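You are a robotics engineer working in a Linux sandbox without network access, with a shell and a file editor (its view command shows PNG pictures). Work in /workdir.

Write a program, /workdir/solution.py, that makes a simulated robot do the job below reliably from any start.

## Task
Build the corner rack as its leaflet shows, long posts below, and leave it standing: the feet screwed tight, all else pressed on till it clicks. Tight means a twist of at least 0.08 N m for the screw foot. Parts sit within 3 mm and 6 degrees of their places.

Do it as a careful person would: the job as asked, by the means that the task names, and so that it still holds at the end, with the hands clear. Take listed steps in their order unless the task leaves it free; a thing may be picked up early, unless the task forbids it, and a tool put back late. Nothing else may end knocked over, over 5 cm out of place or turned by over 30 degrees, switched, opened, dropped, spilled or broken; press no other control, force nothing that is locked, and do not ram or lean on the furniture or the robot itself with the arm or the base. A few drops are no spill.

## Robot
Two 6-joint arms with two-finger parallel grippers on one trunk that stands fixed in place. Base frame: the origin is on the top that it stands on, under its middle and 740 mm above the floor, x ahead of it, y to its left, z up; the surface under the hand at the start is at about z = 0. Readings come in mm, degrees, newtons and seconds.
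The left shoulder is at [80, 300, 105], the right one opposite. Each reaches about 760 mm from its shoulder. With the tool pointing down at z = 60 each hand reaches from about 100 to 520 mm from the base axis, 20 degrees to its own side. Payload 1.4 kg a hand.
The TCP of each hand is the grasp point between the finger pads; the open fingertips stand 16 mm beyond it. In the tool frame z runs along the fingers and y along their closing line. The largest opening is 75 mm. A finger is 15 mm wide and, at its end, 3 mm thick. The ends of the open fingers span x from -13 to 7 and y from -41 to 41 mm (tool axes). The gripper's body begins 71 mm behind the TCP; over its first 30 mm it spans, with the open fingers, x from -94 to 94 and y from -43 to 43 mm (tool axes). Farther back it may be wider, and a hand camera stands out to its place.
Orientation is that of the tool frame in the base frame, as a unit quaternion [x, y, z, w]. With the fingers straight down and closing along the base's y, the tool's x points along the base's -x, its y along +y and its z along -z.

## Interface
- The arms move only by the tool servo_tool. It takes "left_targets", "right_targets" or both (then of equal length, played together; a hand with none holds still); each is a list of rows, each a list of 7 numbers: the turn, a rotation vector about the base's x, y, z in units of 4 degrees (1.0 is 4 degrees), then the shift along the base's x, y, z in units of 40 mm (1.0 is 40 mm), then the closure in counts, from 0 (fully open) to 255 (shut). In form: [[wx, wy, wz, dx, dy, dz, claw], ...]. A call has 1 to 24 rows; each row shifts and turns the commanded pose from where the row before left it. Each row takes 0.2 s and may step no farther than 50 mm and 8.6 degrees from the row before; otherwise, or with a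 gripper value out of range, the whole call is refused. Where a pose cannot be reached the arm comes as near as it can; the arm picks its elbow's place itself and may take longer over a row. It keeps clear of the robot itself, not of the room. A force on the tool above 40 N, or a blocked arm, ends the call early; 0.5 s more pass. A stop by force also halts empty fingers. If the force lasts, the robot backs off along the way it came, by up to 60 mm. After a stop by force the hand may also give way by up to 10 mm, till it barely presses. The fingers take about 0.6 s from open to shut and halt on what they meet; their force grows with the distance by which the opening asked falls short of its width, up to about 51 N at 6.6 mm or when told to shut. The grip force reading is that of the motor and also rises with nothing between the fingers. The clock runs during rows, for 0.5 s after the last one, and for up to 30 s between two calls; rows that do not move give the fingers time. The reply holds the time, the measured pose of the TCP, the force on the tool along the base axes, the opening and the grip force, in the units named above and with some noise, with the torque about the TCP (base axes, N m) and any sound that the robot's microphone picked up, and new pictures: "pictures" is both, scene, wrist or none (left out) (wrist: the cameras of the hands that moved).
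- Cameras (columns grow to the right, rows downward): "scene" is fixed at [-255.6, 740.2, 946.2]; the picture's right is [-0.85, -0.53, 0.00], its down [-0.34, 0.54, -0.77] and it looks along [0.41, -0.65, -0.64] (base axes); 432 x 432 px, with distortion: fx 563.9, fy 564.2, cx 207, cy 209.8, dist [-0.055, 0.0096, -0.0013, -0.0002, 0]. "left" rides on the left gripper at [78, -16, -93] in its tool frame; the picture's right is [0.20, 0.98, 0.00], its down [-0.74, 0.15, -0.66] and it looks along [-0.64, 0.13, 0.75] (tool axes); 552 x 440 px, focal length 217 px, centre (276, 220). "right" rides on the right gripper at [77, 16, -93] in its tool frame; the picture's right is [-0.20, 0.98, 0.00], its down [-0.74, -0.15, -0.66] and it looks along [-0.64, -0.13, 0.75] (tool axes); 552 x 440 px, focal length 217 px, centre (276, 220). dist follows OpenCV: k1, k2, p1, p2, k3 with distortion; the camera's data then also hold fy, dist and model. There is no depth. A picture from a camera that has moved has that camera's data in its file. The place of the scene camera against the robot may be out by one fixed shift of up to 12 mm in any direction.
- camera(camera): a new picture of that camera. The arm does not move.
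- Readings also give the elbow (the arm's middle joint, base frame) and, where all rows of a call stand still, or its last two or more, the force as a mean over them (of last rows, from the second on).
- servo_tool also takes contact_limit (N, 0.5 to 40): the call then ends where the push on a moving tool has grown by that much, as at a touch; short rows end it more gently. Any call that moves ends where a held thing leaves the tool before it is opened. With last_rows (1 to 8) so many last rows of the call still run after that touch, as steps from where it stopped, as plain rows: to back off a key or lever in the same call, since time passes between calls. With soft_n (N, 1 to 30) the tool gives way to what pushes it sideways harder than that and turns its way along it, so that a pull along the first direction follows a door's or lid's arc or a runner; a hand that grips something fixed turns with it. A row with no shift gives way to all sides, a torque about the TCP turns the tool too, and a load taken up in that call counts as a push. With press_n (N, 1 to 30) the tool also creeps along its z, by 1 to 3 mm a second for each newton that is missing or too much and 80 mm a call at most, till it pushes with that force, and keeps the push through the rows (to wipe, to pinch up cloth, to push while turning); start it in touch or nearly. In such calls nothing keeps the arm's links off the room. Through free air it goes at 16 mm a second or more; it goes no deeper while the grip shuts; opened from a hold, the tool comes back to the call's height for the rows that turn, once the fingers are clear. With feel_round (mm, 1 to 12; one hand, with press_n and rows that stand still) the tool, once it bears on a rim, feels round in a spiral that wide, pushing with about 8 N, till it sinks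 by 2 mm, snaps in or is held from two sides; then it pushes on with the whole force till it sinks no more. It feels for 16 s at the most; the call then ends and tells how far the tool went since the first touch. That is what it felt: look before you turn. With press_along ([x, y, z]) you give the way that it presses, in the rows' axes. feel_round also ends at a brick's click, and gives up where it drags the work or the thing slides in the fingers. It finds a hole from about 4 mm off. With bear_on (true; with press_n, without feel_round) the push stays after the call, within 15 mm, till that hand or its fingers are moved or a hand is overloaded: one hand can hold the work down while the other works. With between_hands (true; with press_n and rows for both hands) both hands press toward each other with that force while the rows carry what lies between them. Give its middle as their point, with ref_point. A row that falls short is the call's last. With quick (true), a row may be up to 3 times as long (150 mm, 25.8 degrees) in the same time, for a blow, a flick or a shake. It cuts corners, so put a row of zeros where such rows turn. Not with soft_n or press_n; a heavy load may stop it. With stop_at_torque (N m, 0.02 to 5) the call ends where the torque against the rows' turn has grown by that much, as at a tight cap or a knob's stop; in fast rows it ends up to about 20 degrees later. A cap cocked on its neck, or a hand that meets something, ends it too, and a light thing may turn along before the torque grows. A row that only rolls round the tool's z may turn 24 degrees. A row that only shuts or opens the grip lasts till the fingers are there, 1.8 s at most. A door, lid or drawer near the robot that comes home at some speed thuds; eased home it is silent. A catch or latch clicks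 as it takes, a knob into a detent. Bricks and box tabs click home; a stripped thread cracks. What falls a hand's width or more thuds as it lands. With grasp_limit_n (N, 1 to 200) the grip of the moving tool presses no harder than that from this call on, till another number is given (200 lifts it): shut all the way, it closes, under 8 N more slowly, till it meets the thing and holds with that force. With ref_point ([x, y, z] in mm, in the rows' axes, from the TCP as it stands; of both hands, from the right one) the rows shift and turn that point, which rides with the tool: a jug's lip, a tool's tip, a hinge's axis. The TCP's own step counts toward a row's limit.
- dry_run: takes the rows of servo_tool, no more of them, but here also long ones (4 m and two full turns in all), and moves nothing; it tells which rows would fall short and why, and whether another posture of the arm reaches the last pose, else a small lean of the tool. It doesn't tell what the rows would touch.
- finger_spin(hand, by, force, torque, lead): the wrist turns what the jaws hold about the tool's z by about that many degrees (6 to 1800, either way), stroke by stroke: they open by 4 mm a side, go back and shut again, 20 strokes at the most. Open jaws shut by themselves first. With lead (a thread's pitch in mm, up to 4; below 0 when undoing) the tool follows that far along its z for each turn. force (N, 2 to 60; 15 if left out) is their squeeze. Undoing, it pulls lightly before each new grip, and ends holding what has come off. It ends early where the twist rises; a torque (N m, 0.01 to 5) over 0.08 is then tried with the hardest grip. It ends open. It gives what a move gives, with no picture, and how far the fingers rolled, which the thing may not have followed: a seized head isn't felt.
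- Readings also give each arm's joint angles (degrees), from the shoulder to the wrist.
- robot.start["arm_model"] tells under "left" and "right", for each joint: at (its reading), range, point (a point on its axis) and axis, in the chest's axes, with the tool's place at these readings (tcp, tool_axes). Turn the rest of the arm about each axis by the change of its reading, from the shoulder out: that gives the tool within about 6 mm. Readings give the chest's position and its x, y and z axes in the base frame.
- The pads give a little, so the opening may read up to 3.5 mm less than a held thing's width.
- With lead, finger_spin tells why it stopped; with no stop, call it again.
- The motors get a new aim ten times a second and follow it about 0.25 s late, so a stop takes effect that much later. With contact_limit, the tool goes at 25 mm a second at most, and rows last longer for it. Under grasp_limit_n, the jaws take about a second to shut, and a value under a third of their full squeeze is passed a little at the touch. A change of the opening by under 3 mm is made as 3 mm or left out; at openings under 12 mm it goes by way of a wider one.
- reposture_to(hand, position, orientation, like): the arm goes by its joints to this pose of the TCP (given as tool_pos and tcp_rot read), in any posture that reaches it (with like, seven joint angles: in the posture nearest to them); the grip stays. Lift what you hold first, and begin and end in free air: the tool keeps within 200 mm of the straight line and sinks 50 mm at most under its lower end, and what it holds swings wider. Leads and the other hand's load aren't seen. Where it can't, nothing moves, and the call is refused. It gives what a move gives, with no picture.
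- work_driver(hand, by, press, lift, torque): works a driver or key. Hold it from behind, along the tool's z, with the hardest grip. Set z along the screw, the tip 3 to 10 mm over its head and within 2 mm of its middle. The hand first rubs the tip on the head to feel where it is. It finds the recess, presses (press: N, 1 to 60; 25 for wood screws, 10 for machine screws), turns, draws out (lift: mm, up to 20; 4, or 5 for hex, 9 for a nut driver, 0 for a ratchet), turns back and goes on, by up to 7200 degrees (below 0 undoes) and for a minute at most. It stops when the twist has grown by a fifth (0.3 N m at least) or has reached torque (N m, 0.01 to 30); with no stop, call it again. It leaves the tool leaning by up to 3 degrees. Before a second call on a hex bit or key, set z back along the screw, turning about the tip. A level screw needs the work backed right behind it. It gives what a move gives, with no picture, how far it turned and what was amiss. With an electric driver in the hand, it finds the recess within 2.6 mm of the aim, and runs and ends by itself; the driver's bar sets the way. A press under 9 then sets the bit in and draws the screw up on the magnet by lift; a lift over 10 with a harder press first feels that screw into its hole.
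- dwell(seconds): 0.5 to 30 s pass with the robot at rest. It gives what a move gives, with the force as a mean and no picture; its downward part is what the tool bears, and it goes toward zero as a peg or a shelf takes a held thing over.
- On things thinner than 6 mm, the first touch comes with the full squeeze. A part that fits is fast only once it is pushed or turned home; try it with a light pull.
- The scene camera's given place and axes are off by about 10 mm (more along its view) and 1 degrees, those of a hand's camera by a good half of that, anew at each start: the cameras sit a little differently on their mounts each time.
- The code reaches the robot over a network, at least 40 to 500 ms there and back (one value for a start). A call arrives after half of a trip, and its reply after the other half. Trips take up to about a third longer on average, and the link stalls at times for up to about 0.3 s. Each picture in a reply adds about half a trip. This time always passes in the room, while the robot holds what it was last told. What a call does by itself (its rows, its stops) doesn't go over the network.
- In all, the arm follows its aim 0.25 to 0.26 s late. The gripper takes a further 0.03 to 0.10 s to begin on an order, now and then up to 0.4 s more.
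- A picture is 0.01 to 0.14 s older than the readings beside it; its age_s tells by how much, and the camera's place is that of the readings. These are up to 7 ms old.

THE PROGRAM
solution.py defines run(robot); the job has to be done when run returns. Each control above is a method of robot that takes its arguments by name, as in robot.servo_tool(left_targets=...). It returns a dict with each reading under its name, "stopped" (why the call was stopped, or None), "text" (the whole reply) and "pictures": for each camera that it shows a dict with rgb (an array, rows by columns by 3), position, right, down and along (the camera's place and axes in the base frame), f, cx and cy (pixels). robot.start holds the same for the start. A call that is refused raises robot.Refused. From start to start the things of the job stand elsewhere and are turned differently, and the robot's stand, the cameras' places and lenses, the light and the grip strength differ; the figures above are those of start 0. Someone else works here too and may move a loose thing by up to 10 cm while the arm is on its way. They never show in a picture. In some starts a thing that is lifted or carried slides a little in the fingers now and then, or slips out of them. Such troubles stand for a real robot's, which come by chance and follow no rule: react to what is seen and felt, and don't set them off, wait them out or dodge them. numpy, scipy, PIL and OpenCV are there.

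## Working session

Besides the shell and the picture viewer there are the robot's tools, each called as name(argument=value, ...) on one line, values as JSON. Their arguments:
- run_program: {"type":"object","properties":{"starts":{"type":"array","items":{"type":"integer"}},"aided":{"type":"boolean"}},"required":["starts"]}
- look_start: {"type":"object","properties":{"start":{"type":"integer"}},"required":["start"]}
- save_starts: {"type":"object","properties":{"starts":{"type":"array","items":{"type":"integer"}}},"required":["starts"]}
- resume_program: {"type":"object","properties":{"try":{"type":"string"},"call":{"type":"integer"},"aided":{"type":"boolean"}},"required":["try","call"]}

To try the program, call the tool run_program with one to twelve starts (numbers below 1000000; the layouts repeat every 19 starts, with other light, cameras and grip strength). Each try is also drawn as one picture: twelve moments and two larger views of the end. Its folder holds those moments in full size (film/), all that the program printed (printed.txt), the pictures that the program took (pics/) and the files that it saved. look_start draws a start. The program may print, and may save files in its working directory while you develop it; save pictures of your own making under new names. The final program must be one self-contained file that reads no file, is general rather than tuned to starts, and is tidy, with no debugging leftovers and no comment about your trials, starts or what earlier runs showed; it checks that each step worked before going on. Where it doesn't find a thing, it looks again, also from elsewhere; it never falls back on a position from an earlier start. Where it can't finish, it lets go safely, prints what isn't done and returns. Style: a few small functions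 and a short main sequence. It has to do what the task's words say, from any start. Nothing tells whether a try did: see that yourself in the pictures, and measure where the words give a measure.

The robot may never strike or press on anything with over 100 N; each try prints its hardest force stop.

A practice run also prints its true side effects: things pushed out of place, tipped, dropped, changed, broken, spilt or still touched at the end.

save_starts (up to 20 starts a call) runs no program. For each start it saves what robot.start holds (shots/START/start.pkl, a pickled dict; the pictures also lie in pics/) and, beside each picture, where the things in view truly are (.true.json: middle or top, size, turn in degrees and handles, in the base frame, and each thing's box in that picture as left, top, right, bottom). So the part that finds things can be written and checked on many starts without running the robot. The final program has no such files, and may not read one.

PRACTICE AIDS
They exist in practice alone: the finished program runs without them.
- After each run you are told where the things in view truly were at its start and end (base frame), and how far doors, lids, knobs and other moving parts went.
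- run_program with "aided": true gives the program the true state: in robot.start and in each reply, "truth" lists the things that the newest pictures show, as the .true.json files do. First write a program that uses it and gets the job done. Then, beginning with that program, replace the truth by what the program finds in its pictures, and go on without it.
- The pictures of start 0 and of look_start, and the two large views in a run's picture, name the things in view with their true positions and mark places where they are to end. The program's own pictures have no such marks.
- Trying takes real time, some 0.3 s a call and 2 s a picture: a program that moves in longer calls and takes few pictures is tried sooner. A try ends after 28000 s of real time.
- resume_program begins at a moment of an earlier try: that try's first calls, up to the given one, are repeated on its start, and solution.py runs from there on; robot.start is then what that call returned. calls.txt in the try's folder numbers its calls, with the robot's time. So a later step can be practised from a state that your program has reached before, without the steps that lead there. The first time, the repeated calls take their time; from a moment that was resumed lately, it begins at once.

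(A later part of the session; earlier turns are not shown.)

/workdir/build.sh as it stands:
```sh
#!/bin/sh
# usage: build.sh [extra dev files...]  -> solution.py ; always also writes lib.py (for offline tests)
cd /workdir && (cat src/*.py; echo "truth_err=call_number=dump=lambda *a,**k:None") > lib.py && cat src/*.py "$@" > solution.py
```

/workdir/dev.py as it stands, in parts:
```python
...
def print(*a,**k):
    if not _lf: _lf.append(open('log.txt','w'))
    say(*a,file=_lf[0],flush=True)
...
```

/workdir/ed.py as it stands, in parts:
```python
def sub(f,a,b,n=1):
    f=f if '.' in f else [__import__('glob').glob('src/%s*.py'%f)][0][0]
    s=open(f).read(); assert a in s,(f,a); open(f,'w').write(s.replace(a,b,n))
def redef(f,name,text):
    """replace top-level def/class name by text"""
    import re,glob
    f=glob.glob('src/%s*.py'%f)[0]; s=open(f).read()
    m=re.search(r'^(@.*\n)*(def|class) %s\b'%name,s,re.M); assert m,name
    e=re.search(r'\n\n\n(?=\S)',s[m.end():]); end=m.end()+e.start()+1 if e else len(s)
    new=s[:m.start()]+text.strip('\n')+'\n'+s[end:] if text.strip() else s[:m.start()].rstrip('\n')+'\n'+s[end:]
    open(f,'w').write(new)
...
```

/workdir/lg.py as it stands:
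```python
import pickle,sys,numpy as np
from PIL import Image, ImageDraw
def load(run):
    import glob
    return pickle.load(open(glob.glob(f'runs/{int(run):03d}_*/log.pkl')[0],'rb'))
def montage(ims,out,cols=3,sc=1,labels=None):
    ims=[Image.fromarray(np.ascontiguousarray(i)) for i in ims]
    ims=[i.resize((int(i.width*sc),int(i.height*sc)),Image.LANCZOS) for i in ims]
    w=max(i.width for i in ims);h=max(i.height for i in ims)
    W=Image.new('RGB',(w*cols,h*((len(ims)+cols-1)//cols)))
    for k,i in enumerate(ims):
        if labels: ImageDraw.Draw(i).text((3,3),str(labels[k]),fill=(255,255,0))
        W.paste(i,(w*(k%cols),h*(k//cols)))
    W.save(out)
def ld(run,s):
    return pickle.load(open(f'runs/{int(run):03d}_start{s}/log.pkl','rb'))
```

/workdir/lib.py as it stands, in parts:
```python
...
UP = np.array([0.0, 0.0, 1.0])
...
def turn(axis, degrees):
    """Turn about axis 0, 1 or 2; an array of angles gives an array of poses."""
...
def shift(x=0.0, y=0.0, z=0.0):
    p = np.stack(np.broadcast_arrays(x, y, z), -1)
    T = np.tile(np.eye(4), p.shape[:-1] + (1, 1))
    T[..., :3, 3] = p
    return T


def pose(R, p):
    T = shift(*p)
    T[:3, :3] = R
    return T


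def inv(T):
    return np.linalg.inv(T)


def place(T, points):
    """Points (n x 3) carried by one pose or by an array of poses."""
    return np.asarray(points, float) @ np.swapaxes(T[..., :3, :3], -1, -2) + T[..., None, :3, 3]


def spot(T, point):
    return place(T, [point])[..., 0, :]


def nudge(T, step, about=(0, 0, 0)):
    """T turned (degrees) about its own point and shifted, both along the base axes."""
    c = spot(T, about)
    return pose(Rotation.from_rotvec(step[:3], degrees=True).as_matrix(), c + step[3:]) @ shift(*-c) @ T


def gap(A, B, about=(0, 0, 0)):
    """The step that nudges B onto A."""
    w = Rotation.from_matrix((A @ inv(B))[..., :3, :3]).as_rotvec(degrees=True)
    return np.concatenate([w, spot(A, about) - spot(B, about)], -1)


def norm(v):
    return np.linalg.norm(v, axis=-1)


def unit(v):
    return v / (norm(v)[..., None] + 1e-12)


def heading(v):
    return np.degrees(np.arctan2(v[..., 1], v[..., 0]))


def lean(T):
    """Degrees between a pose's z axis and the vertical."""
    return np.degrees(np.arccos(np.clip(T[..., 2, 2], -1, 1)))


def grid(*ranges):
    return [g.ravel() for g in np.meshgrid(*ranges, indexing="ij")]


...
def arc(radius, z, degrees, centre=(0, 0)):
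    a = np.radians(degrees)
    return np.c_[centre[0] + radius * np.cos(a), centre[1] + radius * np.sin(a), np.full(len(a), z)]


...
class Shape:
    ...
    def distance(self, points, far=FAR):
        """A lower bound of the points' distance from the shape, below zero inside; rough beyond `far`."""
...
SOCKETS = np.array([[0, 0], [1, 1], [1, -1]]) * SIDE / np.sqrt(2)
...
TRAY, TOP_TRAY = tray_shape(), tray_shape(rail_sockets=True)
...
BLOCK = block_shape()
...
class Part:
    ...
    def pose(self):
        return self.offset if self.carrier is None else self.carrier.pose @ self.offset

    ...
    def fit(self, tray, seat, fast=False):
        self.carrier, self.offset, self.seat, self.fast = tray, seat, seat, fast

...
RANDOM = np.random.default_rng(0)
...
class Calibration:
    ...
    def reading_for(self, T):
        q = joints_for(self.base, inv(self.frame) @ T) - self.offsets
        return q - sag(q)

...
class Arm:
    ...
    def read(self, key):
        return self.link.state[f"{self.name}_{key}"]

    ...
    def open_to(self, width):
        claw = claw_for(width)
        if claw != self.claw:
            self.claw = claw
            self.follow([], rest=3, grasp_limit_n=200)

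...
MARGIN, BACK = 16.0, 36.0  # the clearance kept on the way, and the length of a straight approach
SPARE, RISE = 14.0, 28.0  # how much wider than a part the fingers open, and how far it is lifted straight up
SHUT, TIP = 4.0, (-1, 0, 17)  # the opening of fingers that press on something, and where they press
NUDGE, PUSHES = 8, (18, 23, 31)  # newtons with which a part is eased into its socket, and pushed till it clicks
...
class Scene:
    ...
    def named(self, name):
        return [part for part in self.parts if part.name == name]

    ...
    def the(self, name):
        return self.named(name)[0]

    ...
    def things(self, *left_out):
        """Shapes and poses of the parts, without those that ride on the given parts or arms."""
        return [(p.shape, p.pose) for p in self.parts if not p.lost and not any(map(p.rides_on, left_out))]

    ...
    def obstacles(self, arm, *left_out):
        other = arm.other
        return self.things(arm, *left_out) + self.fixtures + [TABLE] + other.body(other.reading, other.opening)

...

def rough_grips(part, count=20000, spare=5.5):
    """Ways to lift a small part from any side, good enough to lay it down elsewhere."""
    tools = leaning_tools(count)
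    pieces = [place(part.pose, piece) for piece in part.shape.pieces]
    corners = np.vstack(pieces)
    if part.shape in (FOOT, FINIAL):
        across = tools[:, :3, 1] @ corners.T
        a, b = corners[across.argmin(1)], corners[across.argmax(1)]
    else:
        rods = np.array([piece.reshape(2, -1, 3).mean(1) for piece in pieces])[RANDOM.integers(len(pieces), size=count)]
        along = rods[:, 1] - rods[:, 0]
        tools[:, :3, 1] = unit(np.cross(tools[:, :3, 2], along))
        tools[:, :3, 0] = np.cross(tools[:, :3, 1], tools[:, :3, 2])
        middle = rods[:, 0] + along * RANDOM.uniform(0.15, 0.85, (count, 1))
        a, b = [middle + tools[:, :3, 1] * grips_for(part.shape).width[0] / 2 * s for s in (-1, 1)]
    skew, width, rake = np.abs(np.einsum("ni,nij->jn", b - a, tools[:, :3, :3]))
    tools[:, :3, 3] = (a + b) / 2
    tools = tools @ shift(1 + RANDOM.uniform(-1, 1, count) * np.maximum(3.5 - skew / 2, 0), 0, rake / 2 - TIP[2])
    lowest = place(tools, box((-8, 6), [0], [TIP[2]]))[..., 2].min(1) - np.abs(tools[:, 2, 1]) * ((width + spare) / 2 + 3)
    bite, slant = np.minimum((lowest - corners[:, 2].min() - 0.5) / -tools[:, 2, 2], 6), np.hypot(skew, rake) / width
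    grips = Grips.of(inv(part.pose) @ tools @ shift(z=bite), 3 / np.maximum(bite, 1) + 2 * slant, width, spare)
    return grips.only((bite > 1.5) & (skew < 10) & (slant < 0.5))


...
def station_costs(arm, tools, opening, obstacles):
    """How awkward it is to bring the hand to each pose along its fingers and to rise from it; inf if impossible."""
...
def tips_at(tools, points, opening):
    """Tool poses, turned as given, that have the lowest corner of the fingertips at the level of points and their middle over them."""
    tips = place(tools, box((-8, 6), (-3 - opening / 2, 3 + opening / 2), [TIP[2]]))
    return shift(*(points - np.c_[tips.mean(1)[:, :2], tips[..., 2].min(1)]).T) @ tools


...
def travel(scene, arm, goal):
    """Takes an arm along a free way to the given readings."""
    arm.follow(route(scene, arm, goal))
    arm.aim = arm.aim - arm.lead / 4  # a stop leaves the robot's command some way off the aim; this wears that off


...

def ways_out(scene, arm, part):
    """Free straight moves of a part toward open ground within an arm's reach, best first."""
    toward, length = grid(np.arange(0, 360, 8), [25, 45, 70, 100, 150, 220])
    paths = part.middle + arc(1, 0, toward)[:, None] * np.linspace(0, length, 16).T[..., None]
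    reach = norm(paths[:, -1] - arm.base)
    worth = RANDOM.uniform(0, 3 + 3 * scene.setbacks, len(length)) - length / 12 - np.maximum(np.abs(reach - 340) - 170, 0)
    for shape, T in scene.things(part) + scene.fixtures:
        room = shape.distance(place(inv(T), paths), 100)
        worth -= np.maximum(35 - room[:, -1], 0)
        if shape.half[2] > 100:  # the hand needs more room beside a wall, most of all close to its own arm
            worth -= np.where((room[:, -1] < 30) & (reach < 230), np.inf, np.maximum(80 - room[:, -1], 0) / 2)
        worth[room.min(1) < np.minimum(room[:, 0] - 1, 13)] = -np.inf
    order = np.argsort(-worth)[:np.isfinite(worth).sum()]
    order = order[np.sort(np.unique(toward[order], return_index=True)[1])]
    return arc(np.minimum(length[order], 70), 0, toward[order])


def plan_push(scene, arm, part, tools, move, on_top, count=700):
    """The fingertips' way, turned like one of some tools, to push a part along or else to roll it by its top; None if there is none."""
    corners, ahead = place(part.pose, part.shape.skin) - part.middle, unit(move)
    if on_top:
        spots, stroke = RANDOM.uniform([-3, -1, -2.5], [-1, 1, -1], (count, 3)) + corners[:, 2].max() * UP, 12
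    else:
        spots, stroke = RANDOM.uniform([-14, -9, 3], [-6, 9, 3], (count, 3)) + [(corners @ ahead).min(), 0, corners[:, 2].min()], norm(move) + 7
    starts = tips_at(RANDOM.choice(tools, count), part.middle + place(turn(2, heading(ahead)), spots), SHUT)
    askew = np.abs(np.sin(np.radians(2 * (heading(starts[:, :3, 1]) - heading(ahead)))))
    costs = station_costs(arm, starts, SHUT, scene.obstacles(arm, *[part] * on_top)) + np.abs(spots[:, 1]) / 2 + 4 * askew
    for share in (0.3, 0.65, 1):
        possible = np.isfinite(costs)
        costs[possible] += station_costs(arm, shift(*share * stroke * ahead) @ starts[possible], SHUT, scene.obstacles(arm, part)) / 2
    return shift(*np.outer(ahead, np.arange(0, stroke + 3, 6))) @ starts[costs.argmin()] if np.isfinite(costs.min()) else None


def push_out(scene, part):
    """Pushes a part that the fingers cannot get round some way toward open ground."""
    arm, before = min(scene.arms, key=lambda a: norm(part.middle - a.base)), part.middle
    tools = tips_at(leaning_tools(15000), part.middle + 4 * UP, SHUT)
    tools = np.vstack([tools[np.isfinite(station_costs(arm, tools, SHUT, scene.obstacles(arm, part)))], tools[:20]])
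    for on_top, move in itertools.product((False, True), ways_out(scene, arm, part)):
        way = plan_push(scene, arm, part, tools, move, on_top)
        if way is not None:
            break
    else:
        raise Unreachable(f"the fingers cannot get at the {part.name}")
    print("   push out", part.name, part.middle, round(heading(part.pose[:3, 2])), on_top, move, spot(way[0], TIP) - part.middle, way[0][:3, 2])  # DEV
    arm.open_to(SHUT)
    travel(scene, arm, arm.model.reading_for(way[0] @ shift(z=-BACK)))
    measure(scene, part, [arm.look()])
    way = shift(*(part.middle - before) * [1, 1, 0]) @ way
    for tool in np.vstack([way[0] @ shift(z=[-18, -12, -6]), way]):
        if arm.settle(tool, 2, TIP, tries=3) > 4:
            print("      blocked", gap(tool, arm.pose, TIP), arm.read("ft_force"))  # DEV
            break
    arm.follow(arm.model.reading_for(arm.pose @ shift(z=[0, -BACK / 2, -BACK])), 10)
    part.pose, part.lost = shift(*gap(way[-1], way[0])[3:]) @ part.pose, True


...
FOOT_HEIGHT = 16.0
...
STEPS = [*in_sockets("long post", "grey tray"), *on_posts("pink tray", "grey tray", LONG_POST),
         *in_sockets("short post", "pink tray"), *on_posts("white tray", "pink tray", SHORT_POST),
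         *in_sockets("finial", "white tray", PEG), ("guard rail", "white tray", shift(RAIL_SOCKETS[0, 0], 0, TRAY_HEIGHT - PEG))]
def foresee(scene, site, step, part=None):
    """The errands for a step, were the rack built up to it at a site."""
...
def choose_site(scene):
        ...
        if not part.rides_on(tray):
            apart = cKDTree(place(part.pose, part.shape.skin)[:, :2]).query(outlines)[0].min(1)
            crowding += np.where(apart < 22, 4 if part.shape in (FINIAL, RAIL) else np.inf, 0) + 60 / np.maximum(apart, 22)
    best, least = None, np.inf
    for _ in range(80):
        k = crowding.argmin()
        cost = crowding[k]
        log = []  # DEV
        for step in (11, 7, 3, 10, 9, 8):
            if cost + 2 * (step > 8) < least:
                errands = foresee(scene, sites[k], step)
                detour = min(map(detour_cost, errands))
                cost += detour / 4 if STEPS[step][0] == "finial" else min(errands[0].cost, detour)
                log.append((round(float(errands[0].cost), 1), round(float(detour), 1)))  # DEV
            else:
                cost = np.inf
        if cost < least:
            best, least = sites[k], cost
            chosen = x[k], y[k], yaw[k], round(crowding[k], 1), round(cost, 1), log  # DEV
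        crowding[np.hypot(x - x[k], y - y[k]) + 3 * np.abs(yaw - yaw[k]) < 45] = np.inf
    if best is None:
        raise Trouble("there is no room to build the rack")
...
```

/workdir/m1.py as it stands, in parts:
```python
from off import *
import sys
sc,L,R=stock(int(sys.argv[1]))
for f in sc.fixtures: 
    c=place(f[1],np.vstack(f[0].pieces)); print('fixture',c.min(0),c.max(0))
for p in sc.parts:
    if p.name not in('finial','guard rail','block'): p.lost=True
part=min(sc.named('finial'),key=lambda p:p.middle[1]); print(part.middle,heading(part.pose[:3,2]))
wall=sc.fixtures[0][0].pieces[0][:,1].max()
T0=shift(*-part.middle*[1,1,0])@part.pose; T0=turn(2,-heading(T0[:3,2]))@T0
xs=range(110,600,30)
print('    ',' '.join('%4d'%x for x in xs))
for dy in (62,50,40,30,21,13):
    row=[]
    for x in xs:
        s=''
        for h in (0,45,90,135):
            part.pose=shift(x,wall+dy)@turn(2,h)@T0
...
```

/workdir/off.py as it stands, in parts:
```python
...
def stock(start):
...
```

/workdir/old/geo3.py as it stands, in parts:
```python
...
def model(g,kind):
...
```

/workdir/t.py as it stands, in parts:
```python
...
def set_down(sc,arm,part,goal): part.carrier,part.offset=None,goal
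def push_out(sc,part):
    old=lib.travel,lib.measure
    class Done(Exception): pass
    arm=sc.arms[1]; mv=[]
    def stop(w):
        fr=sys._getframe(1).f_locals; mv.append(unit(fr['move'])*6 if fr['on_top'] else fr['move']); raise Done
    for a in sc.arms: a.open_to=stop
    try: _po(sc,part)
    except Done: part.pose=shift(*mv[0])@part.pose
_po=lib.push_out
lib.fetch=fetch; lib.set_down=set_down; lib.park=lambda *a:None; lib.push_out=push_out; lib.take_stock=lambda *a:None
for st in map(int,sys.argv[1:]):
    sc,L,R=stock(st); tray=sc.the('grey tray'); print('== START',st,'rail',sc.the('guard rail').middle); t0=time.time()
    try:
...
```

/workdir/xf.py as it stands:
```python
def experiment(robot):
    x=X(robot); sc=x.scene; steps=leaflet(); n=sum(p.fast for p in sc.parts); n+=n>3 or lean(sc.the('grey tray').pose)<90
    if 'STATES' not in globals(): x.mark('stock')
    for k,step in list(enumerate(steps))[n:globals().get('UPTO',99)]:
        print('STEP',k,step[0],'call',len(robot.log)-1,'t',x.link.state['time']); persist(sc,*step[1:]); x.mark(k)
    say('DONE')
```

```bash
cd /workdir && cat m1_6.txt | tail -9; ps aux | grep -c "m1.py"; cat > m3.py <<'E'
from off import *
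import sys
for st in map(int,sys.argv[1:]):
    sc,L,R=stock(st); tray=sc.the('grey tray'); print('== START',st,'rail',sc.the('guard rail').middle,round(lean(sc.the('guard rail').pose)))
    for socket,foot in zip(SOCKETS,sc.named('foot')): foot.fit(tray,shift(*socket,12)@turn(0,180),True)
    yaws=range(0,360,15); print(' '*10,' '.join('%5d'%y for y in yaws))
    for x,y in ((280,-60),(330,-60),(380,-60),(420,-60),(330,-120),(380,-120),(330,0),(380,0)):
        row=[]
        for yaw in yaws:
            site=shift(x,y,FOOT_HEIGHT)@turn(2,yaw)@shift(-SOCKETS[:,0].mean())
            es=foresee(sc,site,11); d=min(map(detour_cost,es))
            row.append(('%2.0f'%es[0].cost if es[0].cost<99 else ' .')+'/'+('%-2.0f'%d if d<99 else '. '))
        print('%4d %4d '%(x,y),' '.join(row),flush=True)
E
time python3 m3.py 9 8
```

```text
fixture [ -40. -405.    0.] [ 100. -195.   20.]
fixture [-40. 195.   0.] [100. 405.  20.]
fixture [   5.  -354.7    0. ] [ 115.  -245.3  150. ]
fixture [  5.  245.3   0. ] [115.  354.7 150. ]
[ 386.8 -420.4   10.5] -6.456244390521645
      110  140  170  200  230  260  290  320  350  380  410  440  470  500  530  560  590
  62 ##.# 1111 1111 1111 #### #### #### #### #### #### #### #### #### #### #### 1222 1112
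  50 #.4# 2111 1111 1111 ###3 #### #### #### #### #### #### #### #### #### #.## 2212 1212
  40 4.4# 2121 2121 2121 3.3. .... .... .... .... .... .... .... #### .### 3..4 2223 222.
2
== START 9 rail [ 489.9 -311.    29.9] 2
               0    15    30    45    60    75    90   105   120   135   150   165   180   195   210   225   240   255   270   285   300   315   330   345
 280  -60   ./33  ./.   ./.   ./34  ./33  ./33  ./33  ./33  ./.   ./.   ./.   ./.   4/.   ./.   ./.   ./.   2/.   2/.   2/33  2/33  2/33  2/33  2/33  3/33
 330  -60   ./33  ./33  ./33  ./33  ./33  ./33  ./32  ./33  ./.   ./.   ./.   3/.   3/.   2/.   4/.   2/.   2/.   2/.   2/33  2/33  2/33  2/33  3/33  ./33
 380  -60   ./32  ./33  ./33  ./33  ./33  ./33  ./33  ./33  ./.   ./.   ./.   3/.   2/.   2/.   2/.   2/.   2/.   2/.   2/.   2/33  3/33  3/33  3/33  ./33
 420  -60   ./33  ./33  ./33  ./33  ./33  ./33  ./33  ./.   ./.   ./.   3/.   3/.   2/.   2/.   2/.   2/.   2/.   2/.   2/.   3/33  3/33  3/33  ./33  ./33
 330 -120   ./33  ./34  ./34  ./33  ./33  ./33  ./33  ./.   ./.   ./.   ./.   3/.   7/.   ./.   ./.   6/.   4/.   ./.   4/33  3/33  3/33  3/33  3/33  ./33
 380 -120   ./33  ./33  ./33  ./33  ./33  ./32  ./33  ./.   ./.   ./.   3/.   3/.   3/.   6/.   ./.   4/.   3/.   4/.   ./33  ./33  ./33  ./33  ./33  ./33
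 330    0   ./32  ./33  ./33  ./33  ./33  ./33  ./33  ./33  ./.   ./.   ./.   ./.   3/.   3/.   2/.   2/.   2/.   2/.   2/.   2/33  2/33  2/33  3/33  ./33
 380    0   ./33  ./33  ./33  ./33  ./33  ./33  ./32  ./33  ./.   ./.   ./.   3/.   3/.   2/.   2/.   2/.   2/.   2/.   2/.   2/33  3/33  2/33  ./33  ./33
== START 8 rail [ 459.3 -292.9   29.4] 3
               0    15    30    45    60    75    90   105   120   135   150   165   180   195   210   225   240   255   270   285   300   315   330   345
 280  -60   ./33  ./34  ./34  ./33  ./33  ./33  ./32  ./33  ./.   ./.   ./.   ./.   3/.   ./.   ./.   4/.   2/.   2/.   2/33  2/33  2/33  2/33  2/33  ./32
 330  -60   ./33  ./33  ./33  ./33  ./33  ./33  ./33  ./33  ./.   ./.   ./.   3/.   3/.   2/.   ./.   2/.   2/.   2/.   2/33  3/33  3/33  3/33  ./33  ./33
 380  -60   ./32  ./33  ./33  ./33  ./33  ./33  ./33  ./.   ./.   6/.   4/.   3/.   2/.   2/.   2/.   2/.   2/.   2/.   3/.   3/33  3/33  ./33  ./33  ./33
 420  -60   ./33  ./33  ./33  ./33  ./33  ./33  ./33  ./.   ./.   6/.   3/.   2/.   2/.   2/.   2/.   2/.   2/.   2/.   3/.   3/33  ./33  ./33  ./33  ./33
 330 -120   ./35  ./33  ./33  ./33  ./33  ./32  ./33  ./.   ./.   ./.   ./.   3/.   3/.   ./.   ./.   ./.   5/.   ./.   ./33  ./33  ./33  ./33  ./33  ./33
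 380 -120   ./33  ./33  ./33  ./33  ./33  ./32  ./33  ./.   ./.   6/.   3/.   3/.   ./.   ./.   7/.   4/.   4/.   ./.   ./33  ./33  ./33  ./33  ./33  ./33
 330    0   ./33  ./33  ./33  ./33  ./33  ./33  ./33  ./33  ./.   ./.   ./.   ./.   3/.   3/.   2/.   2/.   2/.   2/.   2/.   2/33  2/33  2/33  ./33  ./33
 380    0   ./33  ./33  ./33  ./33  ./33  ./33  ./32  ./33  ./.   ./.   6/.   3/.   2/.   2/.   2/.   2/.   2/.   2/.   2/.   2/33  2/33  3/33  ./33  ./33
real	2m17.775s
user	2m31.447s
sys	0m0.201s
```

```bash
cd /workdir && sleep 200; cat m1_6.txt | tail -12
```

```text
[ 386.8 -420.4   10.5] -6.456244390521645
      110  140  170  200  230  260  290  320  350  380  410  440  470  500  530  560  590
  62 ##.# 1111 1111 1111 #### #### #### #### #### #### #### #### #### #### #### 1222 1112
  50 #.4# 2111 1111 1111 ###3 #### #### #### #### #### #### #### #### #### #.## 2212 1212
  40 4.4# 2121 2121 2121 3.3. .... .... .... .... .... .... .... #### .### 3..4 2223 222.
  30 .... 22.2 2232 2232 .... 3... 3... 3... .... .... 3... .... #### #### 34.. 2... 2...
  21 .4.. .3.. 323. 324. 3... 3... 3... .... 3... 3... 3... 4... #### #.## 4... 3... ....
  13 .### .### .### .### .### .### .### .### .### .### .### .### .### .### .### .### .###

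real	2m40.388s
user	3m46.132s
sys	0m9.264s
```

```bash
cd /workdir && cat ed.py && cat src/a_geo.py && sed -n 1,75p src/b_shapes.py
```

```text
def sub(f,a,b,n=1):
    f=f if '.' in f else [__import__('glob').glob('src/%s*.py'%f)][0][0]
    s=open(f).read(); assert a in s,(f,a); open(f,'w').write(s.replace(a,b,n))
def redef(f,name,text):
    """replace top-level def/class name by text"""
    import re,glob
    f=glob.glob('src/%s*.py'%f)[0]; s=open(f).read()
    m=re.search(r'^(@.*\n)*(def|class) %s\b'%name,s,re.M); assert m,name
    e=re.search(r'\n\n\n(?=\S)',s[m.end():]); end=m.end()+e.start()+1 if e else len(s)
    new=s[:m.start()]+text.strip('\n')+'\n'+s[end:] if text.strip() else s[:m.start()].rstrip('\n')+'\n'+s[end:]
    open(f,'w').write(new)
def remeth(f,name,text):
    import re,glob
    f=glob.glob('src/%s*.py'%f)[0]; s=open(f).read()
    m=re.search(r'^(    @.*\n)*    def %s\b'%name,s,re.M); assert m,name
    e=re.search(r'\n\n(?=    [@d]|\n)',s[m.end():]); end=m.end()+e.start()+1 if e else len(s)
    open(f,'w').write(s[:m.start()]+text.strip('\n')+'\n'+s[end:])
"""Builds the corner rack: feet, long posts, pink tray, short posts, white tray, finials, guard rail.

Lengths are in mm and poses are 4 x 4 matrices in the base frame. The arms are first calibrated on the
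trays' hole patterns; every part is then measured in the hand cameras before it is gripped or set in.
"""
import collections
import contextlib
import functools
import itertools
import re

import cv2
import numpy as np
from scipy.linalg import block_diag
from scipy.ndimage import gaussian_filter, map_coordinates
from scipy.optimize import least_squares
from scipy.spatial import ConvexHull, cKDTree
from scipy.spatial.transform import Rotation

UP = np.array([0.0, 0.0, 1.0])


class Trouble(Exception):
    """A step that could not be done."""


# ---------------------------------------------------------------- poses

def turn(axis, degrees):
    """Turn about axis 0, 1 or 2; an array of angles gives an array of poses."""
    a = np.radians(degrees)
    i, j = (axis + 1) % 3, (axis + 2) % 3
    T = np.tile(np.eye(4), np.shape(a) + (1, 1))
    T[..., i, i] = T[..., j, j] = np.cos(a)
    T[..., j, i], T[..., i, j] = np.sin(a), -np.sin(a)
    return T


def shift(x=0.0, y=0.0, z=0.0):
    p = np.stack(np.broadcast_arrays(x, y, z), -1)
    T = np.tile(np.eye(4), p.shape[:-1] + (1, 1))
    T[..., :3, 3] = p
    return T


def pose(R, p):
    T = shift(*p)
    T[:3, :3] = R
    return T


def inv(T):
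    return np.linalg.inv(T)


def place(T, points):
    """Points (n x 3) carried by one pose or by an array of poses."""
    return np.asarray(points, float) @ np.swapaxes(T[..., :3, :3], -1, -2) + T[..., None, :3, 3]


def spot(T, point):
    return place(T, [point])[..., 0, :]


def nudge(T, step, about=(0, 0, 0)):
    """T turned (degrees) about its own point and shifted, both along the base axes."""
    c = spot(T, about)
    return pose(Rotation.from_rotvec(step[:3], degrees=True).as_matrix(), c + step[3:]) @ shift(*-c) @ T


def gap(A, B, about=(0, 0, 0)):
    """The step that nudges B onto A."""
    w = Rotation.from_matrix((A @ inv(B))[..., :3, :3]).as_rotvec(degrees=True)
    return np.concatenate([w, spot(A, about) - spot(B, about)], -1)


def norm(v):
    return np.linalg.norm(v, axis=-1)


def unit(v):
    return v / (norm(v)[..., None] + 1e-12)


def heading(v):
    return np.degrees(np.arctan2(v[..., 1], v[..., 0]))


def lean(T):
    """Degrees between a pose's z axis and the vertical."""
    return np.degrees(np.arccos(np.clip(T[..., 2, 2], -1, 1)))


def grid(*ranges):
    return [g.ravel() for g in np.meshgrid(*ranges, indexing="ij")]


# ---------------------------------------------------------------- arm kinematics
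# Joints: swing, shoulder, elbow, wrist pitch, wrist side, roll.

UPPER_ARM, FOREARM, ELBOW_KINK, WRIST = 264.0, 252.2, 13.77, 74.0
SHOULDER, TCP_FROM_WRIST = (20.0, 0.0, 105.0), np.array([44.0, 0.0, 166.3])
JOINT_LOW = np.array([-120.0, -88, 2, -88, -88, -118])
JOINT_HIGH = np.array([120.0, 118, 175, 88, 88, 118])


def links(base, q):
    """Poses of the shoulder, elbow, pitch joint, side joint and tool."""
    q = np.moveaxis(np.asarray(q, float), -1, 0)
    shoulder = shift(*base) @ turn(2, q[0]) @ shift(*SHOULDER) @ turn(1, q[1])
    elbow = shoulder @ shift(z=UPPER_ARM) @ turn(1, q[2] - ELBOW_KINK)
    pitch = elbow @ shift(z=FOREARM) @ turn(1, q[3] + ELBOW_KINK)
    side = pitch @ shift(z=WRIST) @ turn(0, q[4])
    return shoulder, elbow, pitch, side, side @ turn(2, q[5]) @ shift(*TCP_FROM_WRIST)


def joints_for(base, T):
    """Joint angles for tool poses; NaN where the arm is too short."""
    wrist = spot(T, -TCP_FROM_WRIST) - base
    swing = heading(wrist)
    R = (turn(2, -swing) @ T)[..., :3, :3]
    pitch = np.arctan2(R[..., 0, 2], R[..., 2, 2]) % (2 * np.pi)
    side, roll = np.arcsin(np.clip(-R[..., 1, 2], -1, 1)), np.arctan2(R[..., 1, 0], R[..., 1, 1])
    out = norm(wrist[..., :2]) - SHOULDER[0] - WRIST * np.sin(pitch)
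    up = wrist[..., 2] - SHOULDER[2] - WRIST * np.cos(pitch)
    cosine = (out ** 2 + up ** 2 - UPPER_ARM ** 2 - FOREARM ** 2) / (2 * UPPER_ARM * FOREARM)
    bend = np.arccos(np.where(np.abs(cosine) <= 1, cosine, np.nan))
    upper = np.arctan2(out, up) - np.arctan2(FOREARM * np.sin(bend), UPPER_ARM + FOREARM * np.cos(bend))
    elbow = bend + np.radians(ELBOW_KINK)
    return np.degrees(np.stack([np.radians(swing), upper, elbow, pitch - upper - elbow, side, roll], -1))


def joint_room(q):
    """Degrees left to the nearest joint limit."""
    return np.nan_to_num(np.minimum(q - JOINT_LOW, JOINT_HIGH - q).min(-1), nan=-99.0)


def tool_at(point, toward, tilt=0.0, roll=0.0, side=0.0):
    """Tool pose: straight down, then tilted so that the fingers point along the heading `toward`."""
    return shift(*point) @ turn(2, toward) @ turn(1, 180 - np.asarray(tilt)) @ turn(0, side) @ turn(2, roll)


# ---------------------------------------------------------------- shapes

FAR = 25.0


def arc(radius, z, degrees, centre=(0, 0)):
    a = np.radians(degrees)
    return np.c_[centre[0] + radius * np.cos(a), centre[1] + radius * np.sin(a), np.full(len(a), z)]


def barrel(*profile, centre=(0, 0)):
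    """Corners of a round piece, from (radius, z) pairs."""
    return np.vstack([arc(r, z, np.arange(0, 360, 12), centre) for r, z in profile])


def box(xs, ys, zs):
    return np.array(list(itertools.product(xs, ys, zs)), float)


def slab(outline, *heights):
    return np.array([[p[0], p[1], z] for p in outline for z in heights])


def edge(points):
    """A sharp edge as rows of point and direction."""
    return np.c_[points, unit(np.gradient(points, axis=0, edge_order=2))]


def rim(radius, z, centre, count):
    return edge(arc(radius, z, np.arange(-1, count + 1) * 360 / count, centre))[1:-1]


def surface(corners, spacing):
    """Points spread evenly over a convex piece."""
    points = []
    for triangle in corners[ConvexHull(corners).simplices]:
        a, b, c = np.roll(triangle, 1 - norm(triangle - np.roll(triangle, 1, 0)).argmin(), 0)
        u, v = grid(*[np.linspace(0, 1, int(norm(side) * 1.5 / spacing) + 2) for side in (b - a, c - a)])
        points.append((a + u[:, None] * (b - a)) * (1 - v[:, None]) + v[:, None] * c)
    points = np.vstack(points)
    points = points[np.argsort(-norm(points - corners.mean(0)))]
    return points[np.unique(np.floor(points / spacing).astype(int) @ [1, 1000, 1000000], return_index=True)[1]]


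class Shape:
    """A union of convex pieces. It is seen by its sharp edges, or by its outline in a colour (`tint`)."""

    def __init__(self, pieces, spacing=4.0, edges=None, tint=None):
        self.pieces, self.edges, self.tint = pieces, edges, tint
        self.planes = [np.unique(ConvexHull(p).equations.round(5), axis=0) for p in pieces]
        spacings = np.broadcast_to(spacing, len(pieces))
        skins, corners = [surface(*pair) for pair in zip(pieces, spacings)], np.vstack(pieces)
        self.skin, self.pads = np.vstack(skins), np.repeat(np.maximum(spacings - 4, 0) / 2, list(map(len, skins)))
        self.middle, self.half = (corners.min(0) + corners.max(0)) / 2, np.ptp(corners, axis=0) / 2
        self.reach = norm(corners - self.middle).max()

    def distance(self, points, far=FAR):
        """A lower bound of the points' distance from the shape, below zero inside; rough beyond `far`."""
        distance = np.maximum.reduce([np.abs(points[..., k] - self.middle[k]) - self.half[k] for k in range(3)])
        near = distance < far
        if near.any():
            closest = np.minimum.reduce([(p[:, :3] @ points[near].T + p[:, 3:]).max(0) for p in self.planes])
            distance[near] = np.maximum(closest, distance[near])
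        return distance

    def hides(self, eye, points, slack=1.5):
        """Which points lie behind the shape as seen from the eye, all in the shape's frame."""
        rays, hidden = points - eye, np.zeros(len(points), bool)
        length = norm(rays)
        near = norm(np.cross(rays, self.middle - eye)) < self.reach * length
        for planes in self.planes if near.any() else []:
            slope = rays[near] @ planes[:, :3].T + 1e-9
            hit = -(planes[:, :3] @ eye + planes[:, 3]) / slope
```

```bash
cd /workdir && cat > e3.py <<'E'
from ed import *
redef('h_sk','ways_out','''
def ways_out(scene, arm, part):
    """Moves of a lying part toward open ground within an arm's reach, best first, each with whether to roll it by its top."""
    toward, length = grid(np.arange(0, 360, 8), np.geomspace(20, 220, 12))
    ahead, across, along = arc(1, 0, toward), unit(np.cross(part.pose[:3, 2], UP)), np.linspace(0, length, 16).T[..., None]
    paths, rolling = part.middle + ahead[:, None] * along, np.tanh(4 * ahead @ across)[:, None]
    swerved = paths + (rolling * across - np.abs(rolling) * ahead)[:, None] * np.minimum(along, 20)  # it sets off across its axis
    cramp, free = np.maximum(np.abs(norm(paths - arm.base) - 340) - 190, 0), np.ones(len(paths), bool)
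    for shape, T in scene.things(part) + scene.fixtures:
        tall = shape.half[2] > 100
        room = shape.distance(place(inv(T), swerved if tall else paths), 100)
        cramp += 3 * np.maximum((50 if tall else 35) - room, 0)
        free &= room.min(1) > np.minimum(room[:, 0] - 1.5, 22 if tall else 13)
    gain = cramp[:, 0] - cramp[:, -1] - length / 12 + RANDOM.uniform(0, 3 + 3 * scene.setbacks, len(length))
    best = [max(same, key=gain.item) for _, same in itertools.groupby(np.flatnonzero(free), toward.item)]
    ways = [(gain[k], False, k) for k in best] + [(gain[k] / 1000, True, k) for k in best if abs(ahead[k] @ across) > 0.95]
    return [(ahead[k] * (2 if on_top else min(length[k], 70)), on_top) for _, on_top, k in sorted(ways, reverse=True)]
''')
redef('h_sk','plan_push','''
def plan_push(scene, arm, part, tools, move, on_top, count=700):
    """The way of the fingertips, turned like one of some tools, to move a part; None if there is none."""
    corners, ahead, stroke = place(part.pose, part.shape.skin) - part.middle, unit(move), norm(move) + 7
    if on_top:
        spots = RANDOM.uniform([-5.5, -1, -3], [-3, 1, -2], (count, 3)) + corners[:, 2].max() * UP
    else:
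        spots = RANDOM.uniform([-14, -12, 3], [-6, 12, 3], (count, 3)) + [(corners @ ahead).min(), 0, corners[:, 2].min()]
    starts = tips_at(RANDOM.choice(tools, count), part.middle + place(turn(2, heading(ahead)), spots), BLADE)
    aside = np.abs(np.cross(ahead, spot(starts, TIP - 6 * UP) - part.middle)[:, 2])
    askew = np.abs(np.sin(np.radians(2 * (heading(starts[:, :3, 1]) - heading(ahead)))))
    costs = station_costs(arm, starts, BLADE, scene.obstacles(arm, *[part] * on_top)) + np.where(aside < 7, aside / 2, np.inf) + 4 * askew
    way = shift(*np.outer(ahead, np.linspace(0, stroke, int(stroke / 6) + 2)))
    for step in way[::-4]:
        possible = np.isfinite(costs)
        costs[possible] += station_costs(arm, step @ starts[possible], BLADE, scene.obstacles(arm, part)) / len(way[::-4])
    return np.vstack([shift(z=[7]), way]) @ starts[costs.argmin()] if np.isfinite(costs.min()) else None
''')
sub('h_sk','''part.middle + 4 * UP, SHUT)
    tools = np.vstack([tools[np.isfinite(station_costs(arm, tools, SHUT, scene.obstacles(arm, part)))], tools[:20]])
    for on_top, move in itertools.product((False, True), ways_out(scene, arm, part)):''','''part.middle + 4 * UP, BLADE)
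    tools = np.vstack([tools[np.isfinite(station_costs(arm, tools, BLADE, scene.obstacles(arm, part)))], tools[:20]])
    for move, on_top in ways_out(scene, arm, part):''')
sub('h_sk','''    arm.open_to(SHUT)
    travel(scene, arm, arm.model.reading_for(way[0] @ shift(z=-BACK)))''','''    arm.open_to(BLADE)
    travel(scene, arm, arm.model.reading_for(way[0] @ shift(z=-BACK)))''')
sub('h_sk','shift(z=[-18, -12, -6]), way])','shift(z=[-14, -7]), way])')
sub('h_sk','shift(*gap(way[-1], way[0])[3:]) @ part.pose, True','shift(*move) @ part.pose, True')
sub('h_sk','spot(way[0], TIP) - part.middle','spot(way[1], TIP) - part.middle')
sub('g','''SHUT, TIP = 4.0, (-1, 0, 17)  # the opening of fingers that press on something, and where they press''','''SHUT, BLADE, TIP = 4.0, 1.0, (-1, 0, 17)  # the openings of fingers that press on something or push it along, and their tip''')
sub('g','count=20000, spare','count=50000, spare')
sub('k','''        for step in (11, 7, 3, 10, 9, 8):
            if cost + 2 * (step > 8) < least:
                errands = foresee(scene, sites[k], step)
                detour = min(map(detour_cost, errands))
                cost += detour / 4 if STEPS[step][0] == "finial" else min(errands[0].cost, detour)
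''','''        for step, twist in ((11, -8), (11, 8), (7, 0), (3, 0), (10, 0), (9, 0), (8, 0)):
            if cost + 2 * (step > 8) < least:
                errands = foresee(scene, nudge(sites[k], [0, 0, twist, 0, 0, 0], TRAY.middle), step)
                detour = min(map(detour_cost, errands))
                cheapest = min(errands[0].cost, detour)
                cost += {"finial": detour / 4, "guard rail": cheapest / 2 + 5 * np.isinf(detour)}.get(STEPS[step][0], cheapest)
''')
E
python3 e3.py && sed -i "s/unit(fr\['move'\])\*6 if fr\['on_top'\] else fr\['move'\]/sim(part,fr['move'],fr['on_top'])/" t.py && python3 - <<'E'
s=open('/workdir/t.py').read()
s=s.replace("def push_out(sc,part):","""def sim(part,move,top):
    a=unit(move); n=unit(np.cross(part.pose[:3,2],UP)); r=np.tanh(4*a@n)
    return n*np.sign(r)*4 if top else move+min(norm(move),20)*(r*n-abs(r)*a)*0.6
def push_out(sc,part):""")
s=s.replace("except Done: part.pose=shift(*mv[0])@part.pose","""except Done:
        part.pose=shift(*mv[0])@part.pose
        for _ in range(40):
            for sh,T in [(BLOCK,sc.the('block').pose),sc.fixtures[0]]:
                if sh.distance(place(inv(T)@part.pose,part.shape.skin)).min()<(0 if sh is BLOCK else -3): part.pose=shift(y=-1 if sh is BLOCK else 1)@part.pose""")
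open('/workdir/t.py','w').write(s)
E
./build.sh dev.py xf.py; (python3 t.py 6 9 2 3 0 1 7 10 11 12 > t_out1.txt 2>&1 &) ; (python3 t.py 4 8 15 5 13 14 16 17 18 > t_out2.txt 2>&1 &); sleep 560; grep -v "post \|tray" t_out1.txt t_out2.txt -h
```

```text
== START 6 rail [ 509.1 -376.3    3.8]
   site 260 -60 90 5.6 28.5 [(inf, 10.7), (inf, 10.6), (2.0, inf), (2.1, 30.5), (inf, 10.9), (inf, 11.0), (inf, 11.1)]
   handover 1.5229219392015834 1.5229219392015834 [364.9 -63.  212.4] [ 0.   1.  -0.2] 1.8243268946847555
   relocate finial right [ 173.9 -231.6   10.5] [ 395.3 -169.4   10.5] [12.7 11.4  9.6 11.1  9.4]
== finial right [ 395.3 -169.4   10.5] 5.2 tilt 80
   push out finial [ 386.8 -420.4   10.5] -6 False [-69.8   4.9   0. ] [26.6 -4.5 -6.2] [-0.  -0.4 -0.9]
   push out finial [ 318.7 -417.6   10.5] -6 False [-69.8   4.9   0. ] [28.3 -2.4 -5.3] [ 0.1 -0.4 -0.9]
   push out finial [ 250.7 -414.9   10.5] -6 False [-69.8   4.9   0. ] [ 26.1 -10.1  -5.3] [-0.1 -0.3 -0.9]
   relocate finial right [ 182.7 -412.2   10.5] [251.6  80.4  10.5] [13.8 13.9 14.6 23.3 18. ]
== finial left [251.6  80.4  10.5] 4.9 tilt 64
   relocate finial right [512.4 -93.3  10.5] [ 354.6 -161.7   10.5] [13.2 10.8 10.8 10.5 11.  10.5  9.8 12.4 12.2 10.6]
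== finial right [ 354.6 -161.7   10.5] 5.7 tilt 72
   relocate guard rail right [ 509.1 -376.3    3.8] [ 180.8 -243.7    3.8] [10.1]
== guard rail right [ 180.8 -243.7    3.8] 6.5 tilt 61
   OK 75 166 s
== START 9 rail [ 489.9 -311.    29.9]
   site 380 -80 165 7.4 34.0 [(3.0, inf), (2.7, inf), (4.2, inf), (1.3, 30.5), (5.4, 11.0), (inf, 11.3), (inf, 11.0)]
   relocate finial right [ 466.7 -207.    10.5] [188.7 -32.3  10.5] [15.  13.5 13.6 16.4 13.7  9.6 14.1 10.4 10.5 12.6]
   handover 1.553479974956046 1.6794879653363806 [254.4  22.5 215.9] [0.3 1.  0.1] 0.38514272983523057
== finial right [188.7 -32.3  10.5] 4.5 tilt 80
== finial right [172.3 -95.8  10.5] 4.9 tilt 100
   push out finial [ 229.4 -432.3   10.5] 95 False [19.8 -2.8  0. ] [-22.7   4.3  -4.8] [ 0.4 -0.3 -0.9]
   push out finial [ 249.2 -432.3   10.5] 95 False [-68.5  14.6   0. ] [20.1 -3.8 -6. ] [ 0.1 -0.4 -0.9]
   relocate finial right [ 180.5 -421.3   10.5] [230.1 -67.6  10.5] [12.3 13.6 19.1 12.7 16.3]
== finial right [230.1 -67.6  10.5] 5.1 tilt 72
== guard rail right [ 489.9 -311.    29.9] 2.9 tilt 52
   OK 78 99 s
== START 4 rail [493.3 -99.7   4. ]
   site 280 -80 75 7.0 36.8 [(inf, 11.2), (inf, 10.6), (2.2, inf), (2.9, 30.4), (inf, 11.0), (3.5, 33.1), (inf, 11.1)]
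   relocate guard rail left [493.3 -99.7   4. ] [135.8  43.9   3.8] [11.6 10.1  8.9 10.8 10. ]
   relocate finial right [ 207.8 -211.6   10.5] [ 197.7 -193.3   10.5] [13.3 16.3 12.9 12.5 13.  11.3  9.9  9.5 10.8 12.2]
   handover 1.5777974169083484 1.5777974169083484 [322.4 -60.  188.7] [0.2 1.  0.1] 6.769516004295043
== finial right [ 326.7 -366.7   24.2] 3.8 tilt 36
== finial right [ 197.7 -193.3   10.5] 6.1 tilt 72
   push out finial [ 276.  -421.5   10.5] -17 False [24.9  0.   0. ] [-29.3  -8.5  -4. ] [ 0.5 -0.4 -0.8]
   push out finial [ 293.9 -412.    10.5] -17 False [30.6 -4.3  0. ] [-26.4  -1.3  -4.1] [ 0.4 -0.2 -0.9]
   push out finial [ 319.8 -408.9   10.5] -17 False [38.1 -5.4  0. ] [-26.7  -1.7  -4.3] [ 0.3 -0.2 -0.9]
   push out finial [ 353.2 -406.9   10.5] -17 False [70.  0.  0.] [-26.7  -6.8  -3.8] [ 0.4 -0.2 -0.9]
   push out finial [ 416.2 -405.5   10.5] -17 False [70.  0.  0.] [-27.   -4.   -2.8] [ 0.6 -0.2 -0.8]
   push out finial [ 479.2 -406.    10.5] -17 False [70.  0.  0.] [-28.   -3.4  -3.4] [ 0.5 -0.2 -0.8]
   relocate finial right [ 542.2 -396.5   10.5] [250.2  81.   10.5] [11.  13.4 14.5 14.1 16.3]
== finial left [250.2  81.   10.5] 4.4 tilt 72
== guard rail right [135.8  43.9   3.8] 6.2 tilt 61
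   OK 70 217 s
== START 8 rail [ 459.3 -292.9   29.4]
   site 380 -20 210 7.5 32.3 [(1.7, inf), (2.0, inf), (3.2, inf), (1.4, 32.1), (inf, 11.1), (6.6, 10.9), (inf, 10.9)]
   handover 1.2904279899282907 1.2904279899282907 [234.5 -47.  204. ] [-0.  1.  0.] 0.8385262226285444
   relocate finial right [233.3 -82.2  10.5] [171.8  34.6  10.5] [ 9.1  8.5 10.4 10.3  9.5  8.3 10.1  9.8 12.6  8.5]
== finial left [171.8  34.6  10.5] 4.4 tilt 80
   relocate finial right [ 400.7 -397.7   10.5] [ 315.  -177.    10.5] [17.4 22.3 19.7 17.8 18.1]
== finial right [ 315.  -177.    10.5] 6.9 tilt 90
   relocate finial right [ 555.3 -378.9   10.5] [189.8  37.7  10.5] [14.9  9.2 10.1 13.  11.3]
== finial left [189.8  37.7  10.5] 4.7 tilt 90
== guard rail right [ 459.3 -292.9   29.4] 1.9 tilt 45
   OK 104 98 s
```

```bash
cd /workdir && cat > m3.py <<'E'
from off import *
import sys
for st in map(int,sys.argv[1:]):
    sc,L,R=stock(st); tray=sc.the('grey tray'); print('== START',st,'rail',sc.the('guard rail').middle,round(lean(sc.the('guard rail').pose)))
    for socket,foot in zip(SOCKETS,sc.named('foot')): foot.fit(tray,shift(*socket,12)@turn(0,180),True)
    yaws=range(270,361,15); print(' '*10,' '.join('%13d'%y for y in yaws))
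    for x,y in ((280,-60),(330,-60),(380,-60),(280,-120),(330,-120),(280,0),(330,0)):
        row=[]
        for yaw in yaws:
            site=shift(x,y,FOOT_HEIGHT)@turn(2,yaw)@shift(-SOCKETS[:,0].mean()); o=[]
            for step in (7,8,9,10):
                es=foresee(sc,site,step); d=min(map(detour_cost,es)) if step>7 else es[0].cost
                o.append('%2.0f'%d if d<99 else ' .')
            row.append('  '+' '.join(o))
        print('%4d %4d '%(x,y),' '.join(row),flush=True)
E
time python3 m3.py 9;  grep -v "post \|tray" t_out1.txt t_out2.txt -h | grep "START\|site\|OK\|FAIL\|push"
```

```text
== START 9 rail [ 489.9 -311.    29.9] 2
                     270           285           300           315           330           345           360
 280  -60     . 11 11 12    . 11 11 12    . 11 11 11    . 11 11 12    . 11 11 11    . 11 11 11    . 11 11 11
 330  -60     . 11 11 11    . 11 11 11    . 11 11 11    . 11 11 11    . 11 11 11    . 11 11 11    . 11 11 11
 380  -60     . 11 11 11    . 11 11 11    . 11 11 11    . 11 11 11    . 11 11 11    . 11 11 11    . 11 11 11
 280 -120     . 11 11 12    . 11 11 12    . 11 11 12    . 11 11 12    . 11 11 11    . 11 11 11    . 11 11 11
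 330 -120     . 11 11 11    . 11 11 11    . 11 11 11    . 11 11 11    . 11 11 11    . 11 11 11    . 11 11 11
 280    0     . 11 11 11    . 11 11 11    . 11 11 12    . 11 11 11    . 11 11 11    . 11 11 11    . 11 11 11
 330    0     . 11 11 11    . 11 11 11    . 11 11 11    . 11 11 11    . 11 11 11    . 11 11 11    . 11 11 11
== START 6 rail [ 509.1 -376.3    3.8]
   site 260 -60 90 5.6 28.5 [(inf, 10.7), (inf, 10.6), (2.0, inf), (2.1, 30.5), (inf, 10.9), (inf, 11.0), (inf, 11.1)]
   push out finial [ 386.8 -420.4   10.5] -6 False [-69.8   4.9   0. ] [26.6 -4.5 -6.2] [-0.  -0.4 -0.9]
   push out finial [ 318.7 -417.6   10.5] -6 False [-69.8   4.9   0. ] [28.3 -2.4 -5.3] [ 0.1 -0.4 -0.9]
   push out finial [ 250.7 -414.9   10.5] -6 False [-69.8   4.9   0. ] [ 26.1 -10.1  -5.3] [-0.1 -0.3 -0.9]
   OK 75 166 s
== START 9 rail [ 489.9 -311.    29.9]
   site 380 -80 165 7.4 34.0 [(3.0, inf), (2.7, inf), (4.2, inf), (1.3, 30.5), (5.4, 11.0), (inf, 11.3), (inf, 11.0)]
   push out finial [ 229.4 -432.3   10.5] 95 False [19.8 -2.8  0. ] [-22.7   4.3  -4.8] [ 0.4 -0.3 -0.9]
   push out finial [ 249.2 -432.3   10.5] 95 False [-68.5  14.6   0. ] [20.1 -3.8 -6. ] [ 0.1 -0.4 -0.9]
   OK 78 99 s
== START 2 rail [ 515.4 -361.7   14.3]
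   site 420 -100 75 7.6 23.3 [(4.5, 10.7), (4.3, 10.6), (1.6, inf), (1.4, inf), (inf, 11.1), (5.5, 11.1), (inf, 11.1)]
   push out finial [ 321.5 -438.5   10.5] 78 False [-68.5  14.6   0. ] [22.5 -5.7 -4.7] [-0.  -0.6 -0.8]
   push out finial [ 253.  -423.9   10.5] 78 False [-69.8   4.9   0. ] [21.8 -3.5 -5. ] [-0.2 -0.3 -0.9]
   OK 95 151 s
== START 4 rail [493.3 -99.7   4. ]
   site 280 -80 75 7.0 36.8 [(inf, 11.2), (inf, 10.6), (2.2, inf), (2.9, 30.4), (inf, 11.0), (3.5, 33.1), (inf, 11.1)]
   push out finial [ 276.  -421.5   10.5] -17 False [24.9  0.   0. ] [-29.3  -8.5  -4. ] [ 0.5 -0.4 -0.8]
   push out finial [ 293.9 -412.    10.5] -17 False [30.6 -4.3  0. ] [-26.4  -1.3  -4.1] [ 0.4 -0.2 -0.9]
   push out finial [ 319.8 -408.9   10.5] -17 False [38.1 -5.4  0. ] [-26.7  -1.7  -4.3] [ 0.3 -0.2 -0.9]
   push out finial [ 353.2 -406.9   10.5] -17 False [70.  0.  0.] [-26.7  -6.8  -3.8] [ 0.4 -0.2 -0.9]
   push out finial [ 416.2 -405.5   10.5] -17 False [70.  0.  0.] [-27.   -4.   -2.8] [ 0.6 -0.2 -0.8]
   push out finial [ 479.2 -406.    10.5] -17 False [70.  0.  0.] [-28.   -3.4  -3.4] [ 0.5 -0.2 -0.8]
   OK 70 217 s
== START 8 rail [ 459.3 -292.9   29.4]
   site 380 -20 210 7.5 32.3 [(1.7, inf), (2.0, inf), (3.2, inf), (1.4, 32.1), (inf, 11.1), (6.6, 10.9), (inf, 10.9)]
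   OK 104 98 s
real	2m26.517s
user	1m34.394s
sys	0m0.275s
```

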